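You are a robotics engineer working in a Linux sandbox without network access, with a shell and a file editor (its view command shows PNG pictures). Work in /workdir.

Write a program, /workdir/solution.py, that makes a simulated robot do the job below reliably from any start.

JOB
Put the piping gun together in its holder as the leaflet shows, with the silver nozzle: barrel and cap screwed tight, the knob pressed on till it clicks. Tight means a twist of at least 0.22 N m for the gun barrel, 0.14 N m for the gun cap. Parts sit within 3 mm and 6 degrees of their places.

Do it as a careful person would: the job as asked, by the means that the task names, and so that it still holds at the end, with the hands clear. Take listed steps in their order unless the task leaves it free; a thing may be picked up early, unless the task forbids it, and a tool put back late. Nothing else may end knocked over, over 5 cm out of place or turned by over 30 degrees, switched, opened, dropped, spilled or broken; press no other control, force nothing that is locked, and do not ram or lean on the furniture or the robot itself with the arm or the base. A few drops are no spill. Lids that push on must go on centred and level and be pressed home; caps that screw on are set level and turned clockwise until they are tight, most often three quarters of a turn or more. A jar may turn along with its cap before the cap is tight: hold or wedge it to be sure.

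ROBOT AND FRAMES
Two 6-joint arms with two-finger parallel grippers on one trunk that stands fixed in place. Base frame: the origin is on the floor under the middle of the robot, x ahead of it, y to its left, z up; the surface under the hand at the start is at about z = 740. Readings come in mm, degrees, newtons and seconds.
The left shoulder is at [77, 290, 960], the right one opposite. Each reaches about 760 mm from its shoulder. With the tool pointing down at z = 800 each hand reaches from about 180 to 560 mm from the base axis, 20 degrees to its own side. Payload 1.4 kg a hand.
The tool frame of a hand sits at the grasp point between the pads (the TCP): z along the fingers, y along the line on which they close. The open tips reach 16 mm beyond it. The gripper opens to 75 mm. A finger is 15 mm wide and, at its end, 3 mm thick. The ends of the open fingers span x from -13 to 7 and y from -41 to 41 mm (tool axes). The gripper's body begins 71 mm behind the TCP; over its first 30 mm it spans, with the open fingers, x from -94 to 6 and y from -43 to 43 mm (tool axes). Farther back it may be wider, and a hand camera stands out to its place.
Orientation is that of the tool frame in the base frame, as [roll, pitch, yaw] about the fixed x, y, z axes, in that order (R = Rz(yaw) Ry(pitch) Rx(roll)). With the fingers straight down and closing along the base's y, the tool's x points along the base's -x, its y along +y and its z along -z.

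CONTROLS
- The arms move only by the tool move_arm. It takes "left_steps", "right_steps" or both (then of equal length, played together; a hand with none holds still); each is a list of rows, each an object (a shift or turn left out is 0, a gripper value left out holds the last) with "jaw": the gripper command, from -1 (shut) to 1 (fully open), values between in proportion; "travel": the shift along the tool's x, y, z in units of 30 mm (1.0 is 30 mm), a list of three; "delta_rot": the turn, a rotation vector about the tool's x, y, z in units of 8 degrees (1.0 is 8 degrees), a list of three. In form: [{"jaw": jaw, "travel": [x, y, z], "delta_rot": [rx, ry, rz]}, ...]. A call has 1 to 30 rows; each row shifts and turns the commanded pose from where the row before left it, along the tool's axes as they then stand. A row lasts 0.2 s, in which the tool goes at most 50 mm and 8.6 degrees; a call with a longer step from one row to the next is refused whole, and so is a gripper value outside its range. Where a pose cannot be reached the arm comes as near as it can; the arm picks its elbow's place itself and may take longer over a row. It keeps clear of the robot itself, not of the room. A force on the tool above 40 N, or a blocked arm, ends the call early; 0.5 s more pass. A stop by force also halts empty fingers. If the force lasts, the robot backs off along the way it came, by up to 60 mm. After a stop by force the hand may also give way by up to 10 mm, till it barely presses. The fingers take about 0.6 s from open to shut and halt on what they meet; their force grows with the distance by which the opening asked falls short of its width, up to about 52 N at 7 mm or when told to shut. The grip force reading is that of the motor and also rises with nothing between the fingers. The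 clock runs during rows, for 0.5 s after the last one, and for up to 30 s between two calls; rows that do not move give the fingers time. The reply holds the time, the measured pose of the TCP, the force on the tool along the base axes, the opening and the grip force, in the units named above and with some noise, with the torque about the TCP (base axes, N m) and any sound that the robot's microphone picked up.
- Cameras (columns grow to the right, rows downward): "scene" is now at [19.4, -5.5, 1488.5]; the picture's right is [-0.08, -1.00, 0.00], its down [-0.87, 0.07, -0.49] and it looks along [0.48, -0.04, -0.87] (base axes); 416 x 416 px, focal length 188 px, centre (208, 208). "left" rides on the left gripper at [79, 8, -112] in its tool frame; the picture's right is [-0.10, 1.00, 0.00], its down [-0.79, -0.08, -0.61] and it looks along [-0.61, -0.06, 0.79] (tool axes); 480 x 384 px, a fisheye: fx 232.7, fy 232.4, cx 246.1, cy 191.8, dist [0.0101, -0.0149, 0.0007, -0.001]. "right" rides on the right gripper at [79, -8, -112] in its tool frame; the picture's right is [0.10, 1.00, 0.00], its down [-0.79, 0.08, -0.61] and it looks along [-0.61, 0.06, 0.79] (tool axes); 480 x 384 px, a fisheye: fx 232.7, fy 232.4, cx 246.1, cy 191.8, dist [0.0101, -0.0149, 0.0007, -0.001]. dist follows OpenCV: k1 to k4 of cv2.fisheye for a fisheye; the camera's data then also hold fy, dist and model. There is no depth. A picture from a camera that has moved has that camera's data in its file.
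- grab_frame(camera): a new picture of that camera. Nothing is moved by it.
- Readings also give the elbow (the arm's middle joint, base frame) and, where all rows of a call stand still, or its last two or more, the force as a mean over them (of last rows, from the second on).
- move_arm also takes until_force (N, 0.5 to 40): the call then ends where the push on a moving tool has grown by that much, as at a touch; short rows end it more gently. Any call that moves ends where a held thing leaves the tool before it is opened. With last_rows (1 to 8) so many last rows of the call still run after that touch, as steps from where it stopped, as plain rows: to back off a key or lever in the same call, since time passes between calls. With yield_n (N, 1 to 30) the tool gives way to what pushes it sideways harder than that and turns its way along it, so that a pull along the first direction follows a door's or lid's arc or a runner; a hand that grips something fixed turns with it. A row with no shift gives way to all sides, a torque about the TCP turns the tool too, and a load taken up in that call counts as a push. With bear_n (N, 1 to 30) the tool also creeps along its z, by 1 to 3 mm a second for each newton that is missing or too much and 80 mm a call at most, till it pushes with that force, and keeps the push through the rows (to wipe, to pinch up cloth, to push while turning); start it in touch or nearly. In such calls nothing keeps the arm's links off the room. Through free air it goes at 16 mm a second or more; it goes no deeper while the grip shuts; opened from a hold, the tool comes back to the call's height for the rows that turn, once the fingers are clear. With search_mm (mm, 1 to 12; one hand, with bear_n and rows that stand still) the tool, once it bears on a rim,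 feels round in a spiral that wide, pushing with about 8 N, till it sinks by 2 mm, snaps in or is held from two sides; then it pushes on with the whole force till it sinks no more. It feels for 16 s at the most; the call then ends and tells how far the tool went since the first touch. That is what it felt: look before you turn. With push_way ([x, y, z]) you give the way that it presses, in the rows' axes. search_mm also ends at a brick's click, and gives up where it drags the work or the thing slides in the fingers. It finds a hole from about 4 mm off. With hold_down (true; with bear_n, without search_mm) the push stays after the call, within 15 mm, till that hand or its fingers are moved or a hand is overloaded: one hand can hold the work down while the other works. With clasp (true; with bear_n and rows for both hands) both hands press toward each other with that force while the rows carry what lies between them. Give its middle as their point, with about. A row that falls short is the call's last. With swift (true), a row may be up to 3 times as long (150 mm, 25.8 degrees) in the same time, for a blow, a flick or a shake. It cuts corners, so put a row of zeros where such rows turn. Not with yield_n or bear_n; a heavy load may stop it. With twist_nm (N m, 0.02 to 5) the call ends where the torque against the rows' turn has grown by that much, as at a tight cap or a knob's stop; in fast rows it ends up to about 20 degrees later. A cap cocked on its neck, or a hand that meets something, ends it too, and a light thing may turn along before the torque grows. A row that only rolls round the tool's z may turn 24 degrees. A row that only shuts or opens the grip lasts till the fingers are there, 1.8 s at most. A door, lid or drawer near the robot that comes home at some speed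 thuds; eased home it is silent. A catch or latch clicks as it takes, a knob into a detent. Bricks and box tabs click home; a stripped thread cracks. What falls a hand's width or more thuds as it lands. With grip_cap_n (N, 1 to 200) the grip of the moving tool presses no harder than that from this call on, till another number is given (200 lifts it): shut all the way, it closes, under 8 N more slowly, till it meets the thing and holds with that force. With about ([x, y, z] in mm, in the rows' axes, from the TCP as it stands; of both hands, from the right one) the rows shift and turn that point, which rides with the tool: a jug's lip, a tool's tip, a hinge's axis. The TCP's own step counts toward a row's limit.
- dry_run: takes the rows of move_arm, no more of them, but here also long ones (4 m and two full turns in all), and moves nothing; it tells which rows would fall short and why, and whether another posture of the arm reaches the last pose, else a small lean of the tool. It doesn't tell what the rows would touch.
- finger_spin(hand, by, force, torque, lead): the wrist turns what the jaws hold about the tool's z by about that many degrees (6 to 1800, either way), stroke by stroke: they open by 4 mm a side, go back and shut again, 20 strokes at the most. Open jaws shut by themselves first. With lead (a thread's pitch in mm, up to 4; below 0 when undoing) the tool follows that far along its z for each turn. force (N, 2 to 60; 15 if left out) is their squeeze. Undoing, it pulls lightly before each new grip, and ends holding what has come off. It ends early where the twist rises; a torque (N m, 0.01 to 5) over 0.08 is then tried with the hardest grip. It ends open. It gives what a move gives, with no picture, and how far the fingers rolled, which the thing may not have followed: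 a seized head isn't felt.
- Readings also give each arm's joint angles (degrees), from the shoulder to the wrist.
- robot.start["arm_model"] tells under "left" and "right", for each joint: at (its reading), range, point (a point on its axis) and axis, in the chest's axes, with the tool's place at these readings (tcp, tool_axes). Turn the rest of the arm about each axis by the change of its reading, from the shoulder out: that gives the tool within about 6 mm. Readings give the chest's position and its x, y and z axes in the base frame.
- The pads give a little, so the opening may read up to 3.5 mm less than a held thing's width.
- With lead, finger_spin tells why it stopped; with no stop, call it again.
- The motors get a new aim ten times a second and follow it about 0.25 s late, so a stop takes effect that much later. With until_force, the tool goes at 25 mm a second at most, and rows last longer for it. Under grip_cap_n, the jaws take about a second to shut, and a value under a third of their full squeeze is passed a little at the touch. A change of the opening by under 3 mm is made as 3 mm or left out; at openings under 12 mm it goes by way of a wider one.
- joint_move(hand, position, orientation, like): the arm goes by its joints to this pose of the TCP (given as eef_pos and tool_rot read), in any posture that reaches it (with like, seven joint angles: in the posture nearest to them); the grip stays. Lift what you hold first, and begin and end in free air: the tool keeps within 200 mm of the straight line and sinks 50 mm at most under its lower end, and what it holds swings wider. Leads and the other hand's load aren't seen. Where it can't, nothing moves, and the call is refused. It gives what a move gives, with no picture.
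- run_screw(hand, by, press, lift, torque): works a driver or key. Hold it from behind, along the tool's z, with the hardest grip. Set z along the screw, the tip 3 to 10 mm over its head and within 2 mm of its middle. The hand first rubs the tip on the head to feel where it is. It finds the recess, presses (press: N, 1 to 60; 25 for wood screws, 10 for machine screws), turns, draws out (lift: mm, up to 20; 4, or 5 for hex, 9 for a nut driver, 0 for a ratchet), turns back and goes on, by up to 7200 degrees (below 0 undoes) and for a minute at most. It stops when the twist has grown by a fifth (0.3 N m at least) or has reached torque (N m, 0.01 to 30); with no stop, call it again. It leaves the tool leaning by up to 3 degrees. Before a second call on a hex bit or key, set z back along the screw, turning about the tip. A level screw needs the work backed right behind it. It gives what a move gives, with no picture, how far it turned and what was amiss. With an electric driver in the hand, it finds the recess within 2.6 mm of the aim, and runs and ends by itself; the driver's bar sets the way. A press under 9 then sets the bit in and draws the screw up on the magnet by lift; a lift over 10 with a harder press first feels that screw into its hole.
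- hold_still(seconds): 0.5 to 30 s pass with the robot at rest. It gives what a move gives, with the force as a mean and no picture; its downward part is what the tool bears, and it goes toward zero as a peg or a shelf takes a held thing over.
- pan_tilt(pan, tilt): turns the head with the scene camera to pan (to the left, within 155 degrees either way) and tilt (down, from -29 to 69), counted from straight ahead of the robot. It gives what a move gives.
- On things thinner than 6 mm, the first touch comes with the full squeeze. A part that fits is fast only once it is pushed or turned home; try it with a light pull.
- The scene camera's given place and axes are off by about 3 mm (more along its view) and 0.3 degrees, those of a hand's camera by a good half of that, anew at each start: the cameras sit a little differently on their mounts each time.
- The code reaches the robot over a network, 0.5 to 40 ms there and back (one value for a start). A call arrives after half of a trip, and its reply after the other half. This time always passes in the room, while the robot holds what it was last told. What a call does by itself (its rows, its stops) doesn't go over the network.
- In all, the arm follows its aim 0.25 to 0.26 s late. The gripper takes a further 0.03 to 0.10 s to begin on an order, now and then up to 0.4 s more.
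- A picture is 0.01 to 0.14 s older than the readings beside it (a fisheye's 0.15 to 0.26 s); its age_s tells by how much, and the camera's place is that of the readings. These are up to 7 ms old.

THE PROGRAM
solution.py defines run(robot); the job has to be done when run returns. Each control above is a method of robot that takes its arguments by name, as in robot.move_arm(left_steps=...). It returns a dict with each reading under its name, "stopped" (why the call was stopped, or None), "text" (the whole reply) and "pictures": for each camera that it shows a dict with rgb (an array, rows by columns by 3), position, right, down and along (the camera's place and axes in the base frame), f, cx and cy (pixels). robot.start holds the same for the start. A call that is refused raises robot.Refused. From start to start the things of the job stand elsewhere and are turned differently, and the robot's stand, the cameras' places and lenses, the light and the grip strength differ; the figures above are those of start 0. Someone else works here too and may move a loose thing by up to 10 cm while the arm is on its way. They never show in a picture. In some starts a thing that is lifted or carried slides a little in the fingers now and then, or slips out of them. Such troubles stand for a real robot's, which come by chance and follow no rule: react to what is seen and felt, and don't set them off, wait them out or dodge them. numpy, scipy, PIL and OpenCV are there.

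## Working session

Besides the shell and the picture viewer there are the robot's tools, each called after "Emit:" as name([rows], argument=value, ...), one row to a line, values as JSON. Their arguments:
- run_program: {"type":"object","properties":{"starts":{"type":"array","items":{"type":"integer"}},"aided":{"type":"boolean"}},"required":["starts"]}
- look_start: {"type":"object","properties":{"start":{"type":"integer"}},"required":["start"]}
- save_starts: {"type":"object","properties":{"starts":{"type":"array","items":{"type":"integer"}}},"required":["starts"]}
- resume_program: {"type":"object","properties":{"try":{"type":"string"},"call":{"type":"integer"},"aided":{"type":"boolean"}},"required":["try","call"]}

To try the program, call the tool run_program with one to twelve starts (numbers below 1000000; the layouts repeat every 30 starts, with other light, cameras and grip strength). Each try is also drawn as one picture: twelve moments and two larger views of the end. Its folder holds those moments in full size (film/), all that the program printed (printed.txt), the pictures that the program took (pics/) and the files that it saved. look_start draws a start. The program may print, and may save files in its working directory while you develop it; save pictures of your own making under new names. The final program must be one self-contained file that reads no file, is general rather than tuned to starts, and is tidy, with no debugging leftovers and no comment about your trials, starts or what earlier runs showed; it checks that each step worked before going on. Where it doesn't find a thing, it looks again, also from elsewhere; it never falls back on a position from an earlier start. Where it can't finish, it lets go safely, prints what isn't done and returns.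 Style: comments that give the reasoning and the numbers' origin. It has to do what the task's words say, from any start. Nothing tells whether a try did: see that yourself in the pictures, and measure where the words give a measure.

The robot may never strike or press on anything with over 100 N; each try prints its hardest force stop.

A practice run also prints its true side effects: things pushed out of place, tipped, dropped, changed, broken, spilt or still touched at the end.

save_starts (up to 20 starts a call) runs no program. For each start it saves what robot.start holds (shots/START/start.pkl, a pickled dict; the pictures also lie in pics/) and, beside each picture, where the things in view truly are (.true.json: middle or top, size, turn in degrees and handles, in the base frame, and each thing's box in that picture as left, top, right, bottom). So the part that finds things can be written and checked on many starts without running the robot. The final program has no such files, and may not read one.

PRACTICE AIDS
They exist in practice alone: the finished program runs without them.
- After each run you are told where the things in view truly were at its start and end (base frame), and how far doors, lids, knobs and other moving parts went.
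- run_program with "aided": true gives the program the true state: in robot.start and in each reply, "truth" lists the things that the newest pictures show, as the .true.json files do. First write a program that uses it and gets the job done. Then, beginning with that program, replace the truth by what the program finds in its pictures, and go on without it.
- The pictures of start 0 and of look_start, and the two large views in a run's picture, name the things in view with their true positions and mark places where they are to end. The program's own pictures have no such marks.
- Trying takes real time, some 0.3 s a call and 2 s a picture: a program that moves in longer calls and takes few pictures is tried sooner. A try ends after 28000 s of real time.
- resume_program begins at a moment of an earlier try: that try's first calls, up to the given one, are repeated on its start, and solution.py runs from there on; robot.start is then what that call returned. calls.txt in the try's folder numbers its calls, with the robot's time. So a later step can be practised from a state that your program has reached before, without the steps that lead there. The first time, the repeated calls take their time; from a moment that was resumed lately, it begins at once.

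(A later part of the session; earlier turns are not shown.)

```bash
cd /workdir && cat src/30_shapes.py src/40_camera.py
```

```text
# ---------------------------------------------------------------- shapes of the things

class Shape:
    """What a camera sees of a thing (its edges), what it hides, and the room that it takes.

    lines: (from, to[, facing]); rings: (radius, z[, 1 or -1 if only its near or far half shows]);
    stripes: dark rings painted on the side; flanks: (r0, z0, r1, z1), outlines of a cone;
    inside: tells which points lie in the material; blocks: (centre, half size, is round).
    """

    def __init__(self, inside, blocks, lines=(), rings=(), stripes=(), flanks=(), pitch=1.5):
        self.inside, self.blocks, self.flanks, self.pitch = inside, blocks, flanks, pitch
        rows = []
        for a, b, *facing in lines:
            a, b = np.array(a, float), np.array(b, float)
            for t in self.stations(norm(b - a)):
                rows.append([*(a + t * (b - a)), *unit(b - a), *(facing or [(0, 0, 0)])[0], 0])
        for dark, group in enumerate((rings, stripes)):
            for r, z, *half in group:
                for a in np.linspace(0, 2 * np.pi, int(2 * np.pi * r / pitch), endpoint=False):
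                    out = np.array([np.cos(a), np.sin(a), 0])
                    rows.append([*(r * out + z * Z), *np.cross(Z, out), *out * sum(half), dark])
        self.rows = np.array(rows)

    def stations(self, length):
        return np.linspace(0, 1, max(2, int(length / self.pitch)) + 2)[1:-1]

    def edges(self, eye):
        """Points, directions and stripe marks of the edges that face the eye."""
        rows = [self.rows[((eye - self.rows[:, :3]) * self.rows[:, 6:9]).sum(1) >= 0]]
        for r0, z0, r1, z1 in self.flanks:
            c = (r0 + (r1 - r0) * (eye[2] - z0) / (z1 - z0)) / (np.hypot(*eye[:2]) + 1e-9)
            for sign in (-1, 1) if abs(c) < 1 else ():
                a = np.arctan2(eye[1], eye[0]) + sign * np.arccos(c)
                out = np.array([np.cos(a), np.sin(a), 0])
                low, high = r0 * out + z0 * Z, r1 * out + z1 * Z
                rows.append([[*(low + t * (high - low)), *unit(high - low), 0, 0, 0, 0]
                             for t in self.stations(z1 - z0)])
        rows = np.vstack(rows)
        return rows[:, :3], rows[:, 3:6], rows[:, 9] > 0


def turned(profile, blocks, trim=None, **edges):
    """A round part from its (r, z) section; blocks are (radius, z from, z to)."""
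    # The section is drawn at 4 cells a mm and shrunk by 0.5 mm, so an edge does not hide itself.
    grid = np.zeros((600, 140), np.uint8)
    cv2.fillPoly(grid, [np.round((np.array(profile) + [0, 2]) * 64).astype(np.int32)], 1, shift=4)
    grid = cv2.erode(grid, np.ones((5, 5), np.uint8), borderType=cv2.BORDER_REPLICATE) > 0

    def inside(P):
        i = np.clip((P[..., 2] * 4 + 8.5).astype(int), 0, 599)
        j = np.minimum((np.hypot(P[..., 0], P[..., 1]) * 4 + .5).astype(int), 139)
        return grid[i, j] & trim(P) if trim else grid[i, j]

    return Shape(inside, [((0, 0, (a + b) / 2), (r, r, (b - a) / 2), True) for r, a, b in blocks],
                 **edges)


def rectangle(x, y):
    return np.array([(x, y), (-x, y), (-x, -y), (x, -y)])


def hexagon(across):
    a = np.radians(np.arange(0, 360, 60))
    return across / np.sqrt(3) * np.c_[np.cos(a), np.sin(a)]


def across_flats(P):
    x, y = np.abs(P[..., 0]), np.abs(P[..., 1])
    return np.maximum(2 * y, np.sqrt(3) * x + y)


def loop(corners, z):
    return [((*a, z), (*b, z)) for a, b in zip(corners, np.roll(corners, 1, 0))]


def posts(corners, z0, z1):
    return [((*a, z0), (*a, z1)) for a in corners]


def holder_shape():
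    """A foot plate with two ears, two walls, and a top plate with a six-sided pocket and a hole."""
    def inside(P):
        x, y, z = np.abs(P[..., 0]), np.abs(P[..., 1]), P[..., 2]
        top = ((np.maximum(x, y) < 35.5) & (z > 43.4) & (z < 57.2) & (np.hypot(x, y) > 16.2)
               & ((z < 48.3) | (across_flats(P) > 51 + 2 * np.maximum(0, z - 55.1))))
        walls = (x < 33.2) & (y > 27.8) & (y < 34.2) & (z < 44)
        return top | walls | (z < 3.2) & ((x < 39.2) & (y < 44.2) | (x < 11.7) & (y < 66.5))

    lines = (loop(rectangle(36, 36), 57.7) + posts(rectangle(36, 36), 42.9, 57.7)
             + loop(hexagon(53.9), 57.7) + loop(hexagon(50), 55.6)
             + posts(rectangle(33.7, 34.7), 3.7, 42.9) + posts(rectangle(33.7, 27.3), 3.7, 42.9))
    for s in (-1, 1):
        lines.append(((36 * s, -36, 42.9), (36 * s, 36, 42.9)))
        # Of a thin plate's two edges only the one that borders on the table is sharp.
        for a, b, out, thick in (((39.8 * s, -44.8), (39.8 * s, 44.8), s * X, 3.7),
                                 ((12.2, 44.8 * s), (39.8, 44.8 * s), s * Y, 3.7),
                                 ((-12.2, 44.8 * s), (-39.8, 44.8 * s), s * Y, 3.7),
                                 ((-12.2, 67 * s), (12.2, 67 * s), s * Y, 3),
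                                 ((12.2, 44.8 * s), (12.2, 67 * s), X, 3),
                                 ((-12.2, 44.8 * s), (-12.2, 67 * s), -X, 3)):
            lines += [((*a, 0), (*b, 0), out), ((*a, thick), (*b, thick), -out)]
    return Shape(inside, [((0, 0, 29), (36, 36, 28.7), False), ((0, 0, 2), (40, 45, 2), False),
                          ((0, 0, 3), (12, 67, 4), False)],
                 lines, rings=[(15.7, 48.7), (15.7, 42.9)], pitch=2)


# Sizes in mm, from edge fits to the hand cameras' pictures. A part's z runs up its axis from its
# lower end, as it sits in the finished gun.
SHAPES = {
    "holder": holder_shape(),
    "collar": turned(
        [(15, 0), (30, 0), (30, 22), (20.6, 22), (20.6, 4), (15, 4)], [(27, 0, 22)],
        trim=lambda P: across_flats(P) < 48,
        lines=loop(hexagon(49.2), 0) + loop(hexagon(49.2), 22) + posts(hexagon(49.2), 0, 22),
        rings=[(20.9, 22, 1), (20.5, 21.4, -1), (15, 4, 1), (15, 0, -1)]),
    "nozzle": turned(
        [(4.6, 0), (6.1, 0), (14.2, 31.1), (19.5, 31.1), (19.5, 32.8), (12.3, 32.8)],
        [(8, 0, 10), (11, 10, 20), (14, 20, 31), (19.5, 31, 33)],
        rings=[(19.5, 32.8), (19.5, 31.1, 1), (12.3, 32.8), (6.1, 0)], flanks=[(6.1, 0, 14.2, 31.1)]),
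    "barrel": turned(
        [(0, 0), (20.2, 0), (20.2, 89.5), (0, 89.5)], [(20, 0, 90)],
        rings=[(19.4, 0, -1), (19.4, 89.5, -1), (20.2, 1.7, 1), (20.2, 19.8), (20.2, 77.6),
               (20.2, 87.2, 1), (13, 0), (19, 89.5)],
        stripes=[(20.25, z) for z in (30, 40, 50, 60, 70)], flanks=[(20.2, 1.7, 20.2, 87.2)]),
    "plunger": turned(
        [(0, 0), (14.5, 0), (16.8, 2.3), (16.8, 13.8), (6, 13.8), (6, 134), (0, 134)],
        [(17, 0, 14), (6, 14, 135)],
        rings=[(14.5, 0), (16.8, 13.8), (4.8, 133.7, -1)], stripes=[(17.1, 7.2)],
        flanks=[(16.7, 2.3, 16.7, 13.8), (6, 13.8, 6, 133)]),
    "cap": turned(
        [(21, 0), (25.9, 0), (25.9, 16), (23.9, 17.3), (6.5, 17.3), (6.5, 15), (21, 15)],
        [(26, 0, 18)],
        rings=[(25.9, 0), (23.9, 17.3, -1), (6.5, 17.3)], flanks=[(25.9, 0, 25.9, 16)]),
    "sleeve": turned(
        [(6.6, 0), (11.4, 0), (11.4, 21.9), (7, 21.9), (6.6, 21)], [(11.5, 0, 22)],
        rings=[(11.3, 0), (11.4, 21.9), (7, 21.9, 1), (6.6, 21, -1)],
        flanks=[(11.3, 0, 11.4, 21.9)], pitch=1),
    "knob": turned(
        [(0, 0), (12.3, 0), (12.3, 9.2), (16.9, 9.2), (16.9, 19.1), (14, 22.2), (0, 22.2)],
        [(12.5, 0, 9), (17, 9, 23)],
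        rings=[(12.3, 0), (16.9, 9.2), (16.9, 19.1), (14, 22.2)],
        flanks=[(16.9, 9.2, 16.9, 19.1), (12.3, 0, 12.3, 9.2)], pitch=1),
}


# ---------------------------------------------------------------- pictures

# Corners of one finger in the tool's frame, y counted outward from its pad.
FINGER = np.array([(7, 0, 16), (7, 3, 16), (-2, 0, 16), (-2, 3, 16), (7, 7, -15), (7, 24, -54),
                   (7, 24, -70), (7, 0, -70), (-62, 0, -64), (-62, 24, -64), (-19, 0, -3)], float)
SIGHT_STEPS = np.cumsum(np.linspace(1, 3.5, 60))     # mm along a line of sight, to test what hides
END_FOR_END = shift(0, 0, 90) @ turn(1, 180)         # turns the barrel round where it lies


def camera_pose(data):
    axes = np.c_[data["right"], data["down"], data["along"]]
    return frame(Rotation.from_matrix(axes).as_matrix(), data["position"])


@dataclass
class Fit:
    pose: np.ndarray
    information: np.ndarray      # of a small motion in the thing's own frame
    score: float                 # share of the expected edges that were found, 0 to 1


class Picture:
    def __init__(self, data):
        self.rgb = data["rgb"].astype(np.float32)
        self.pose = camera_pose(data)
        self.dist = data.get("dist")
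        self.focal = np.array([data["f"], data.get("fy", data["f"])])
        self.centre = np.array([data["cx"], data["cy"]]) - .5    # counted from pixel centres
        self.usable = np.zeros(self.rgb.shape[:2], np.uint8)
        self.usable[3:-3, 3:-3] = 1
        if self.dist is not None:                                # a fisheye's corners are black
            v, u = np.indices(self.usable.shape)
            self.usable[np.hypot(u - self.centre[0], v - self.centre[1]) > 238] = 0

    def bent(self, angle):
        # Beyond the lens's field (1.4 rad) the polynomial would fold back into the picture.
        return np.polyval([*self.dist[::-1], 1], np.minimum(angle, 1.4) ** 2)

    def pixels(self, points):
        P = carry(inverse(self.pose), points)
        if self.dist is None:
            return P[..., :2] / np.maximum(P[..., 2:], 1e-6) * self.focal + self.centre
        r = np.hypot(P[..., 0], P[..., 1]) + 1e-9
        angle = np.arctan2(r, P[..., 2])
        return P[..., :2] * (angle * self.bent(angle) / r)[..., None] * self.focal + self.centre

    def rays(self, uv):
        m = (np.asarray(uv, float) - self.centre) / self.focal
        if self.dist is None:
            ahead = np.ones_like(m[..., :1])
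        else:
            angle = d = norm(m)[..., None] + 1e-9
            for _ in range(5):
                angle = d / self.bent(angle)
            m, ahead = m / d * np.sin(angle), np.cos(angle)
        return unit(np.concatenate([m, ahead], -1)) @ self.pose[:3, :3].T

    def on_level(self, uv, z):
        """The points at the height z that these pixels show."""
        d, eye = self.rays(uv), self.pose[:3, 3]
        return eye + d * ((z - eye[2]) / np.minimum(d[..., 2], -1e-3))[..., None]

    def colours(self, uv):
        return cv2.remap(self.rgb, uv.astype(np.float32), None, cv2.INTER_CUBIC,
                         borderMode=cv2.BORDER_REPLICATE)

    @staticmethod
    def lookup(image, uv):
        i = np.clip(np.round(uv).astype(int), 0, np.array(image.shape[1::-1]) - 1)
        return image[i[..., 1], i[..., 0]]

    def hide_fingers(self, tool, width):
        hand = np.zeros_like(self.usable)
        hand[262:] = 1                                           # the gripper's body
        for side in (-1, 1):
            P = (FINGER + Y * width / 2) * [1, side, 1]
            P = np.vstack([(P[:, None] * t + P * (1 - t)).reshape(-1, 3) for t in (.25, .5)])
            outline = cv2.convexHull(np.round(self.pixels(carry(tool, P))).astype(np.int32))
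            cv2.fillConvexPoly(hand, outline, 1)
        self.usable[cv2.dilate(hand, np.ones((7, 7), np.uint8)) > 0] = 0

    def in_sight(self, name, pose, others):
        """The edges of a thing that neither it, the fingers nor the others (name: pose) hide."""
        shape, eye = SHAPES[name], carry(inverse(pose), self.pose[:3, 3])
        P, D, stripe = shape.edges(eye)
        keep = np.flatnonzero(self.lookup(self.usable, self.pixels(carry(pose, P))))
        sight = P[keep, None] + unit(eye - P[keep])[:, None] * SIGHT_STEPS[:, None]
        hidden = shape.inside(sight).any(1)
        for other, place in others.items():
            if other != name and norm(place[:3, 3] - pose[:3, 3]) < 260:
                hidden |= SHAPES[other].inside(carry(inverse(place) @ pose, sight)).any(1)
        keep = keep[~hidden]
        # Seen end on, the edges of a side crowd into a few pixels; there they count only once.
        cells = np.round(self.pixels(carry(pose, P[keep])) / 2) @ (1, 1e4)
        keep = keep[np.unique(cells, return_index=True)[1]]
        return P[keep], D[keep], stripe[keep]

    def traced(self, pose, P, D):
        """Pixels, directions and normals of edges in the picture."""
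        uv = self.pixels(carry(pose, P))
        along = unit(self.pixels(carry(pose, P + .2 * D)) - uv)
        return uv, along, along[..., ::-1] * [1, -1]

    @cached_property
    def grain(self):
        """Each pixel's edge direction as a tensor, faded out under 3 grey levels a pixel (noise)."""
        smooth = cv2.GaussianBlur(self.rgb, (0, 0), 1.2)
        gx, gy = cv2.Sobel(smooth, -1, 1, 0) / 8, cv2.Sobel(smooth, -1, 0, 1) / 8
        G = np.dstack([(gx * gx).mean(-1), (gx * gy).mean(-1), (gy * gy).mean(-1)])
        return G * (self.usable / (G[..., 0] + G[..., 2] + 9))[..., None]

    def best_of(self, name, poses, others):
        """(Merit, pose) of the one among like poses whose edges lie best along the picture's."""
        middle = poses[len(poses) // 2]
        P, D, stripe = self.in_sight(name, middle, others)
        P, D = P[~stripe], D[~stripe]
        if len(P) < 12:
            return -1, middle
        P, D = P[::len(P) // 120 + 1], D[::len(P) // 120 + 1]
        nx, ny = self.traced(middle, P, D)[2].T
        # Less 0.35 of the edge strength, so that clutter of all directions scores next to nothing.
        merit = (self.lookup(self.grain, self.pixels(carry(poses, P)))
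                 * np.c_[nx * nx - .35, 2 * nx * ny, ny * ny - .35]).sum(-1).mean(-1)
        return merit.max(), poses[merit.argmax()]

    def nearest_edges(self, uv, along, normal, stripe, reach):
        """Offset along its normal, and weight, of the edge (or dark line) next to each point."""
        s = np.arange(-reach - 2, reach + 2.01, .5)
        across = uv[:, None] + normal[:, None] * s[:, None]
        c = sum(self.colours(across + k * along[:, None]) for k in (-1, 0, 1)) / 3
        step = np.sqrt(np.square(c[:, 4:-2] - c[:, 2:-4]).mean(-1))
        valley = np.minimum(c[:, 6:], c[:, :-6]).mean(-1) - c[:, 3:-3].mean(-1)
        strength, s = np.where(stripe[:, None], valley, step), s[4:-4]
        a, b, c = strength[:, :-2], strength[:, 1:-1], strength[:, 2:]
        merit = ((b >= a) & (b > c)) * np.sqrt(np.maximum(b, 0)) * np.exp(-(s / reach) ** 2)
        at = np.arange(len(uv)), merit.argmax(1)
        a, b, c = a[at], b[at], c[at]
        weight = np.clip((b - 3) / 10, 0, 1) * (merit[at] > 0)
        peak = s[at[1]] + .25 * (a - c) / np.minimum(a - 2 * b + c, -1e-6)
        return np.where(weight > 0, peak, 0), weight

    def fit(self, name, guess, doubt, others, start=None, reaches=(6, 4, 3, 2, 2, 1.5)):
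        """Moves a thing's edges onto the picture's; doubt is the covariance of the guess."""
        pose, prior = guess if start is None else start, np.linalg.inv(doubt)
        nudges = np.array([motion(x) for x in np.eye(6) * .02])
        for reach in reaches:
            P, D, stripe = self.in_sight(name, pose, others)
            if len(P) < 12:
                return Fit(guess, np.zeros((6, 6)), 0.)
            uv, along, normal = self.traced(pose, P, D)
            offset, weight = self.nearest_edges(uv, along, normal, stripe, reach)
            J = ((self.pixels(carry(pose @ nudges, P)) - uv) * normal).sum(-1).T / .02
            pull, x = prior @ amounts(inverse(guess) @ pose), np.zeros(6)
            for scale in reach * np.array([1, .6, .4, .3]):      # stray edges count less and less
                w = weight / (1 + ((offset - J @ x) / scale) ** 2) ** 2
                information = J.T * w @ J
                x = np.linalg.solve(information + prior, J.T @ (w * offset) - pull)
            pose = pose @ motion(x)
        found = weight * (np.abs(offset - J @ x) < .8) * self.straight(uv + normal * offset[:, None], normal)
        return Fit(pose, information, float(found.sum() / max(len(P), 40)))    # a glimpse proves little

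    def straight(self, uv, normal):
        """1 where the edges round a pixel run as expected, 0 on speckle, which has edges every way."""
        xx, xy, yy = self.lookup(cv2.GaussianBlur(self.grain, (0, 0), 1.5), uv).T
        nx, ny = normal.T
        return ramp((xx * nx * nx + 2 * xy * nx * ny + yy * ny * ny) / (xx + yy + 1e-9), .6, .85)

    def ring(self, pose, radius, z):
        """Logarithms of the colours along a circle round a thing's axis."""
        points = carry(pose @ turn(2, np.arange(0, 360, 15)), (radius, 0, z))
        return np.log(np.abs(self.colours(self.pixels(points)[None])[0]) + 4)

    def hollow(self, pose, inner, outer, z):
        """How much darker a thing's face at z is at one radius than at another, from 0 to 1."""
        return ramp(np.mean(self.ring(pose, outer, z) - self.ring(pose, inner, z)), .05, .35)

    def steel_in(self, collar):
        """Whether the collar's floor is covered: steel mirrors only half of the pink round it."""
        floor, rim = (self.ring(collar, radius, z) @ (1, -1, 0) for radius, z in ((17, 4.5), (22.7, 22)))
        return np.percentile(floor, 20) < .88 * np.median(rim)

    def last_line(self, pose, others):
        """How plainly the barrel's line 20 mm from its top shows; there is none 20 from its foot."""
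        P, D, stripe = self.in_sight("barrel", pose, others)
        last = stripe & (P[:, 2] > 65)
        if last.sum() < 8:
            return 0.
        return self.nearest_edges(*self.traced(pose, P[last], D[last]), stripe[last], 1.5)[1].mean()
```

```bash
cd /workdir && cat src/50_arm.py src/60_survey.py
```

```text
# ---------------------------------------------------------------- one arm

STIFFNESS = np.radians([80, 80, 80, 10, 10, 10])     # N m a degree: torque over lag in a push
# What the motors do not see: give under the hand's weight (degrees a mm of lever), and gear play.
SAG = np.array([0, .11, 0, .44, .6, 0]) / 100
PLAY = np.array([.13, .03, .02, 0, .05, .06])
TRAIL, SOFT = 4., .4                 # a sinking tool trails by 4 mm; each mm more presses with 0.4 N
PINCH = np.array([1., 0., 9.])       # middle of the pads' bearing area, in the tool's frame


def ease(rows):
    """Shares of a move, row by row, that starts and ends gently and tops at 1 / rows a row."""
    count = int(rows * np.pi / 2) + 1
    return (1 - np.cos(np.pi * np.arange(1, count + 1) / count)) / 2


class Trouble(Exception):
    """A step did not work."""


class Calibration:
    """Where the hand truly is for given joint angles: a Kalman filter fed with views of the holder.

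    Its state: the joints' zero errors, their errors that change from posture to posture, the
    shoulder's misplacement and the hand camera's.
    """
    DRIFT = np.array([.05, .04, .04, .08, .08, .06])

    def __init__(self, side, mount):
        self.side, self.mount, self.shoulder = side, mount, shift(SHOULDER * [1, side, 1])
        self.state = np.zeros(24)
        self.state[[1, 16]] = .5, -.8          # the arm's root leans under its weight
        self.doubt = spread(.5, .5, .5, 3, 1, 4, *self.DRIFT, 12, 8, 4, .4, .5, .3,
                            1.5, 1.5, 1.5, .15, .15, .15)

    def allow_for(self, holder, doubt):
        """All is measured from the holder, so an error in its place is one more of the shoulder."""
        A = adjoint(inverse(self.shoulder) @ holder)
        self.doubt[12:18, 12:18] += A @ doubt @ A.T

    def age(self, travel):
        keep = np.ones(24)
        keep[6:12] = np.exp(-travel / 12)      # 12 degrees on, the posture counts as a new one
        self.state *= keep
        self.doubt *= np.outer(keep, keep)
        self.doubt[6:12, 6:12] += spread(*self.DRIFT) * (1 - keep[6] ** 2)

    def root(self):
        return self.shoulder @ motion(self.state[12:18]) @ inverse(self.shoulder)

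    def errors(self, q):
        weight = carry(forward(self.side, q), (-40, 0, -90))     # the hand's centre of mass
        levers = -np.degrees(jacobian(self.side, q, weight)[..., 2, :])
        return self.state[:6] + self.state[6:12] + SAG * levers

    def links(self, q):
        root = self.root()
        return [root @ F for F in links(self.side, q + self.errors(q))]

    def tool(self, q):
        return self.links(q)[-1]

    def angles(self, tool):
        q = joint_angles(self.side, inverse(self.root()) @ tool)
        return q - self.errors(q - self.state[:6])

    def lens(self):
        return self.mount @ motion(self.state[18:])

    def camera(self, q):
        """The camera's pose, and how it shifts and turns, in its own axes, with the state."""
        q = q + self.errors(q)
        T = forward(self.side, q) @ self.lens()
        J = np.kron(np.eye(2), T[:3, :3].T) @ jacobian(self.side, q, T[:3, 3])
        return self.root() @ T, np.hstack([J, J, adjoint(inverse(T) @ self.shoulder), np.eye(6)])

    def camera_doubt(self, q):
        J = self.camera(q)[1]
        return J @ self.doubt @ J.T + spread(.15, .15, .15, .03, .03, .03)

    def learn(self, q, camera, information):
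        noise = np.linalg.inv(information + 1e-4 * np.eye(6)) + spread(.15, .15, .15, .03, .03, .03)
        before = self.state.copy()
        for _ in range(3):
            T, J = self.camera(q)
            gain = self.doubt @ J.T @ np.linalg.inv(J @ self.doubt @ J.T + noise)
            self.state = before + gain @ (amounts(inverse(T) @ camera) + J @ (self.state - before))
        self.doubt -= gain @ J @ self.doubt


class Arm:
    def __init__(self, robot, name):
        self.robot, self.name, self.side = robot, name, SIDE[name]
        self.reply = robot.start
        self.motors = joint_angles(self.side, self.read_pose())
        self.q, self.aim = self.motors.copy(), self.motors.copy()
        self.aim_known = False
        self.model = Calibration(self.side, inverse(self.read_pose())
                                 @ camera_pose(robot.start["pictures"][name]))
        self.holds = None                      # the part in the fingers
        self.taken = self.held = None          # its pose in the tool's frame, at the grip and now
        self.mishaps = []                      # postures in which something went wrong

    def reading(self, what):
        return self.reply[f"{self.name}_{what}"]

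    def read_pose(self):
        R = Rotation.from_euler("xyz", self.reading("tool_rot"), degrees=True).as_matrix()
        return frame(R, self.reading("eef_pos"))

    def take_in(self, pose):
        """The pose is read finer than the joints are, so the angles are worked out from it."""
        self.motors = joint_angles(self.side, pose)
        q = np.clip(self.q, self.motors - PLAY, self.motors + PLAY)
        self.model.age(np.abs(q - self.q).max())
        self.q = q

    @property
    def tool(self):
        return self.model.tool(self.q)

    @property
    def width(self):
        return self.reading("width")

    def has(self, name):
        """Whether the shut fingers stand as wide as that part; the pads give by up to 3.5 mm."""
        return abs(self.width - PARTS[name].width) < 5

    @property
    def load(self):
        """The pose of the held part."""
        return self.tool @ self.held

    def play(self, aims, width=None, **options):
        """Sends joint aims as rows. Rows count from the last aim, so that is kept track of."""
        rows, path = [], [self.aim]
        for aim, w in zip(aims, np.broadcast_to(width, len(aims))):
            x = amounts(inverse(forward(self.side, path[-1])) @ forward(self.side, aim))
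            parts = int(max(norm(x[:3]) / 47, norm(x[3:]) / 8.3)) + 1      # a row's limits: 50, 8.6
            for q in np.linspace(path[-1], aim, parts + 1)[1:]:
                x = amounts(inverse(forward(self.side, path[-1])) @ forward(self.side, q))
                rows.append({"travel": list(x[:3] / 30), "delta_rot": list(x[3:] / 8)})
                if w is not None:
                    rows[-1]["jaw"] = float(np.clip(w / 37.5 - 1, -1, 1))
                path.append(q)
        for first in range(0, len(rows), 30):
            self.reply = self.robot.move_arm(**{f"{self.name}_steps": rows[first:first + 30]}, **options)
            self.take_in(self.read_pose())
            self.aim = path[min(first + 30, len(rows))]
            stop = self.reply["stopped"] or next((key for key in self.reply if "out of reach" in key), None)
            if stop:
                self.aim, self.aim_known = self.motors.copy(), False
                raise Trouble(stop)

    def anchor(self):
        """In free air: sets the aim outright, at the start and after a stop has shifted it."""
        if not self.aim_known:
            self.aim = self.motors.copy()
            self.reply = self.robot.joint_move(
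                hand=self.name, position=self.reading("eef_pos"),
                orientation=self.reading("tool_rot"), like=self.reading("joint angles"))
            self.take_in(self.read_pose())
            self.aim_known = True

    def glide(self, stops, speed=45, width=None):
        """Goes through joint postures, easing in and out of each; speed in mm (or 1/5.5 degree) a row."""
        aims = [self.aim]
        for stop in stops:
            T = forward(self.side, np.linspace(aims[-1], stop, 9))
            steps = np.array([amounts(step) for step in inverse(T[:-1]) @ T[1:]])
            size = 8 * max(norm(steps[:, :3]).max(), 5.5 * norm(steps[:, 3:]).max())
            aims += list(aims[-1] + np.outer(ease(size / speed), stop - aims[-1]))
        self.play(aims[1:] + aims[-1:], width)

    def follow(self, tools, lead=0, **options):
        """One row for each pose; lead is added to the joints' aims."""
        path = self.model.angles(tools)
        if joint_room(path).min() < -1:
            raise Trouble("the way is out of the arm's reach")
        self.play(path + lead, **options)

    def slide(self, tool, speed=20, **options):
        """Goes straight to a pose near by."""
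        here = self.tool
        x = amounts(inverse(here) @ tool)
        shares = ease(max(norm(x[:3]), 5.5 * norm(x[3:])) / speed)
        self.follow(np.array([here @ motion(x * s) for s in shares]),
                    np.outer(1 - shares, self.aim - self.q), **options)

    def push(self, way, rows=1):
        """Shifts the aim, and so keeps the lead that it has over the tool."""
        self.follow(shift(np.linspace(0, way, rows + 1)[1:]) @ self.model.tool(self.aim))

    def miss(self, tool, point):
        """By how much a point of the tool falls short of where that pose would have it."""
        return carry(tool, point) - carry(self.tool, point)

    def lead(self, point):
        return self.miss(self.model.tool(self.aim), point)

    def settle(self, tool, within, height, tries=8):
        """Friction leaves the pads 1 mm aside and 4 mm off in height; this adds the miss to the aim."""
        for _ in range(tries):
            miss = self.miss(tool, PINCH)
            if norm(miss[:2]) < within and abs(miss[2]) < height:
                return
            # Friction alone shows as 3 N upward, and takes a lead of 13 mm, at the most.
            if self.reading("contact_force")[2] > 4.5 or norm(self.lead(PINCH)) > 18:
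                if norm(miss) > 5:
                    raise Trouble("the hand meets something")
                return self.relax()
            self.push(miss * (.7, .7, .9))

    def give(self, force, point, torque=(0, 0, 0)):
        """The joint offsets with which the soft arm exerts a force (N) and a torque (N m)."""
        J = jacobian(self.side, self.q, carry(forward(self.side, self.q), point))
        return (np.degrees(J[:3].T @ force) / 1000 + J[3:].T @ torque) / STIFFNESS

    def sink(self, tool, point, creep, force):
        """Goes down toward a pose until the tool bears with that force.

        While more than creep is left, it takes small steps and steers the point. It tells the height
        that was left when the point was last within 4 mm of its line.
        """
        trim, left = self.lead(point) * (1, 1, 0), np.inf
        level = self.lead(point)[2] - self.miss(tool, point)[2]
        while True:
            miss = self.miss(tool, point)
            gap, push = -miss[2], SOFT * (-miss[2] - level - TRAIL)
            left = gap if norm(miss[:2]) < 4 else left
            deflected = gap < creep and norm(miss[:2]) > 5       # it is sliding down the outside
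            if push >= force or gap < -12 or deflected:
                return left
            if gap > creep or norm(miss[:2]) > 1.5:
                trim += miss * (.5, .5, 0)
            touches = push > .6
            step = 3.5 if touches else 1.5 if gap > creep else np.clip(gap - 3, 2.5, 14)
            level -= step
            # An aim far beyond a touch would also push sideways; that part of it goes in as a force.
            ahead = min(gap - level, TRAIL + (0 if touches else step))
            heights = gap - ahead + (0 if touches else np.linspace(step, 0, int(step / 5) + 2)[1:])
            self.follow(shift(trim + np.outer(heights, Z)) @ tool,
                        self.give(-Z * SOFT * (gap - level - ahead), point))

    def rub(self, radius):
        """Circles twice while it keeps pushing, so that a part on a rim finds its way in."""
        angles = np.linspace(0, 4 * np.pi, 17)
        ways = np.c_[np.cos(angles), np.sin(angles), 0 * angles] * radius
        self.follow(shift(np.vstack([ways, 0 * Z])) @ self.model.tool(self.aim))

    def relax(self):
        self.play(np.linspace(self.aim, self.q, 3 + int(norm(self.lead(PINCH)) / 20))[1:])

    def rise(self, height):
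        """Straight up, as far as the arm reaches."""
        tools = shift(np.outer(np.linspace(height, 0, 6), Z)) @ self.tool
        self.slide(tools[np.argmax(joint_room(self.model.angles(tools)) > 0)])

    def close(self, squeeze):
        self.play([self.aim] * 6, 0, grip_cap_n=squeeze)

    def open(self, width):
        self.relax()
        self.play([self.aim] * 3, width, grip_cap_n=200)

    def look(self):
        # The arm is 0.25 s late and the picture as old again, so it would show the arm still moving.
        self.reply = self.robot.hold_still(seconds=.5)
        if any("leant on" in key for key in self.reply):
            raise Trouble("the arm leans on something")
        picture = Picture(self.robot.grab_frame(camera=self.name)["pictures"][self.name])
        self.take_in(picture.pose @ inverse(self.model.mount))
        picture.pose = self.model.camera(self.q)[0]
        picture.hide_fingers(picture.pose @ inverse(self.model.mount), self.width)
        return picture


# ---------------------------------------------------------------- finding things by colour

TABLE = 740.
MAP_ORIGIN, MAP_CELL, MAP_SIZE = np.array([0., -800.]), 4., (250, 400)   # what the arms can sweep
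TINT = {"holder": "dark", "collar": "pink", "nozzle": "grey", "barrel": "white",
        "plunger": "white", "cap": "pink", "sleeve": "green", "knob": "pink"}
# A lying part, by its shape: the height of its origin over the table, and the slope of its axis.
RIMS = {"collar": [(24.5, 0)], "nozzle": [(5.6, 23.3)], "barrel": [(20, 0)], "plunger": [(17, -4.7)],
        "cap": [(25.9, 0)], "sleeve": [(11.3, 0)], "knob": [(16.9, 0), (11, 26.6)]}


def map_cells():
    return MAP_ORIGIN + MAP_CELL * np.moveaxis(np.indices(MAP_SIZE), 0, -1)


def length_of(name):
    return max(centre[2] + half[2] for centre, half, _ in SHAPES[name].blocks)


def middle_of(name, pose):
    return carry(pose, Z * length_of(name) / 2)


def is_lying(pose):
    return abs(pose[2, 2]) < .7


def as_laid_out(name, pose):
    """Parts are laid out standing as they go into the gun; only the barrel lies."""
    return is_lying(pose) if name == "barrel" else pose[2, 2] > .7


def hull_points(block):
    centre, (x, y, z), is_round = block
    corners = hexagon(2 * x * .93) if is_round else rectangle(x, y)
    return np.vstack([np.c_[corners, np.full(len(corners), s * z)] for s in (-1, 1)]) + centre


def resting_poses(name, step, nod=0):
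    """The ways in which a thing can rest on the table, with its middle over the origin.

    With nod, the top of a lying part dips by so many degrees.
    """
    ways = [turn(2, a) for a in range(0, 180, step)] if name == "holder" else [np.eye(4)]
    if name not in ("holder", "plunger", "sleeve"):
        ways.append(shift(0, 0, length_of(name)) @ turn(1, 180))
    for radius, slope in RIMS.get(name, ()):
        lying = shift(0, 0, radius + nod / 3) @ turn(1, 90 - slope + nod) @ turn(2, 30)
        ways += [turn(2, a) @ lying for a in range(0, 360, step)]
    return [shift(*-middle_of(name, T)[:2], TABLE) @ T for T in ways]


@cache
def skin(name):
    """Points all over a thing's surface; the nozzle's cone is left out, for it mirrors the table."""
    grid = np.moveaxis(np.mgrid[-42:43:1.5, -69:70:1.5, -.8:137:1.5], 0, -1)
    solid = SHAPES[name].inside(grid)
    points = grid[solid & ~ndimage.binary_erosion(solid)]
    return points[points[:, 2] > 24] if name == "nozzle" else points


class Colours:
    """A picture's colours as ratios to the table's, which takes out the light's and the lens's cast."""

    def __init__(self, picture, ground):
        """ground: cells of the map that are bare table for the most part."""
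        self.picture = picture
        self.zoom = 2 if picture.dist is None else .35           # makes a pixel about 2 mm
        self.cell_pixels = self.pixels(np.dstack([map_cells(), np.full(MAP_SIZE, TABLE)]))
        usable, rgb = (cv2.resize(image, None, fx=self.zoom, fy=self.zoom,
                                  interpolation=cv2.INTER_LINEAR if self.zoom > 1 else cv2.INTER_AREA)
                       for image in (picture.usable, picture.rgb))
        self.seen = usable > 0
        sample = self.cell_pixels[ground & Picture.lookup(self.seen, self.cell_pixels)]
        if not len(sample):
            raise Trouble("the table is not in sight")
        rgb = (rgb + 4) / np.median(Picture.lookup(rgb + 4, sample), 0)
        logs, wide = np.log(rgb), np.log(cv2.GaussianBlur(rgb, (0, 0), 3))
        light, red, blue = logs.mean(-1), logs[..., 0] - logs[..., 1], logs[..., 2] - logs[..., 1]
        # Against the blue-grey table, whose own ratios scatter by 0.02 and stay the same in shadow,
        # pink has red 0.5 and blue 0.1, green red -0.4, wood and gold blue -0.4 or less, and white,
        # steel and the holder red - blue 0.1 to 0.15. A black hole takes the hue of its rim.
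        plain = ramp(red, .25, .15) * ramp(red, -.12, -.02) * ramp(blue, -.25, -.15)
        plain_rim = ramp(norm(wide - wide.mean(-1, keepdims=True)), .25, .15)
        grey = plain * ramp(red - blue, .03, .11)
        self.maps = {
            "table": ramp(np.hypot(red, blue), .085, .04) * ramp(light, -.7, -.45) * ramp(light, .35, .2),
            "pink": ramp(red, .12, .36) * ramp(blue, -.06, .02),
            "green": ramp(red, -.05, -.22),
            "white": grey * ramp(light, -.55, -.25),
            "dark": np.maximum(plain * ramp(light, -.3, -.5), plain_rim * ramp(light, -1, -1.2)),
            "grey": plain_rim * np.maximum(grey, ramp(light, -.5, -.8))}

    def pixels(self, points):
        return (self.picture.pixels(points) + .5) * self.zoom - .5

    def on_level(self, uv, z):
        return self.picture.on_level((uv + .5) / self.zoom - .5, z)

    def outline(self, name, pose, margin):
        mask = np.zeros(self.seen.shape, np.uint8)
        for centre, half, is_round in SHAPES[name].blocks:
            uv = self.pixels(carry(pose, hull_points((centre, np.add(half, margin), is_round))))
            cv2.fillConvexPoly(mask, cv2.convexHull(np.round(uv).astype(np.int32)), 1)
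        return mask > 0

    def table_top(self):
        """Of the map's cells: those within the table's edges, and those of them that are covered."""
        bare = (Picture.lookup(self.maps["table"], self.cell_pixels) > .5).astype(np.uint8)
        bare = cv2.morphologyEx(bare, cv2.MORPH_OPEN, np.ones((3, 3), np.uint8))
        _, labels, stats, _ = cv2.connectedComponentsWithStats(bare)
        if len(stats) < 2:
            raise Trouble("the table is not in sight")
        cells = cv2.findNonZero((labels == 1 + stats[1:, cv2.CC_STAT_AREA].argmax()).astype(np.uint8))
        # What hides a corner of the table lies outside the hull, but within the rectangle.
        hull, box = (ndimage.binary_erosion(cv2.fillConvexPoly(np.zeros_like(bare), corners, 1), iterations=2)
                     for corners in (cv2.convexHull(cells), np.int32(cv2.boxPoints(cv2.minAreaRect(cells)))))
        return hull, box & (bare == 0)

    def keep_to(self, cells):
        """Leaves out all that lies off these cells of the map."""
        v, u = np.indices(self.seen.shape)
        index = (self.on_level(np.dstack([u, v]), TABLE)[..., :2] - MAP_ORIGIN) / MAP_CELL
        self.seen &= Picture.lookup(cells, index[..., ::-1])

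    def table_around(self, name, pose):
        """The share of bare table in a band round a thing's outline."""
        band = self.outline(name, pose, 16) & ~self.outline(name, pose, 6) & self.seen
        return self.maps["table"][band].sum() / (band.sum() + 1)

    def tint(self, name):
        return (self.maps[TINT[name]] * self.seen).astype(np.float32)

    def match(self, name, pose, tint, reach=12):
        """Slides a thing's outline over its colour: the best overlap (Dice's, 0 to 1) and its pose."""
        uv = self.pixels(carry(pose, skin(name)))
        corner = np.floor(uv.min(0)).astype(int) - 5
        size = np.ceil(uv.max(0)).astype(int) + 6 - corner
        if size.max() > 250:
            return 0., pose
        shape = np.zeros(size[::-1], np.float32)
        shape[tuple(np.round(uv - corner).astype(int).T[::-1])] = 1
        shape = cv2.morphologyEx(shape, cv2.MORPH_CLOSE, np.ones((2, 2)))
        around = cv2.dilate(shape, np.ones((9, 9)))
        shape = cv2.GaussianBlur(shape, (0, 0), 1)
        colour, seen = (cv2.warpAffine(image, np.c_[np.eye(2), reach - corner], tuple(size + 2 * reach))
                        for image in (tint, self.seen.astype(np.float32)))
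        # What is out of sight counts as half a miss.
        both, theirs, ours = (cv2.matchTemplate(a, b, cv2.TM_CCORR) for a, b in (
            (colour, shape), (colour * colour, around), (.5 + .5 * seen, shape * shape)))
        overlap = 2 * both / (theirs + ours)
        moved = np.array(np.unravel_index(overlap.argmax(), overlap.shape))[::-1] - reach
        middle = carry(pose, skin(name).mean(0))
        return float(overlap.max()), shift(
            self.on_level(self.pixels(middle) + moved, middle[2]) - middle) @ pose

    def patches(self, name, step):
        """For each patch of a thing's colour: (overlap, pose) of each way in which it might rest there."""
        tint = self.tint(name)
        centre, (radius, _, _), _ = max(SHAPES[name].blocks, key=lambda block: block[1][0])
        glow = cv2.GaussianBlur(tint, (0, 0), radius / 3)
        v, u = np.nonzero((glow == cv2.dilate(glow, np.ones((15, 15)))) & (glow > .2))
        ways = [(way, carry(way, centre)) for way in resting_poses(name, step)]
        for k in np.argsort(-glow[v, u])[:14]:
            yield [self.match(name, shift(self.on_level(np.array([u[k], v[k]]), bulk[2]) - bulk) @ way, tint)
                   for way, bulk in ways]

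    def likeness(self, name, overlap, pose):
        if not as_laid_out(name, pose):
            return .7 * overlap
        if name in ("collar", "nozzle"):
            return overlap * (.5 + .5 * self.picture.hollow(pose, *((9, 23, 22) if name == "collar" else (3, 16, 33))))
        return overlap * (1 - .5 * (name == "cap") * self.picture.hollow(pose, 12, 21, 17))

    def candidates(self, name):
        """(Likeness, pose) of a thing at each patch of its colour, the best first."""
        found = [best((self.likeness(name, *way), way[1]) for way in ways)
                 for ways in self.patches(name, 15 if name in ("holder", "barrel", "plunger") else 45)]
        return ranked(item for item in found if item[0] > .3)

    def assign(self, names, holder):
        """name: its candidates, less those that another thing explains better."""
        # What lies far from the holder is more likely the mill's.
        left = {name: ranked((score * (1 - .3 * ramp(norm(pose[:2, 3] - holder[:2, 3]), 350, 550)), pose)
                             for score, pose in self.candidates(name)) for name in names}
        done = {}
        while any(left.values()):
            name = max(left, key=lambda n: left[n][0][0] if left[n] else 0)
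            done[name] = left.pop(name)
            taken = self.outline(name, done[name][0][1], 2)
            left = {n: [c for c in found if Picture.lookup(
                taken, self.pixels(carry(c[1], skin(n)))).mean() < .5] for n, found in left.items()}
        return done
```

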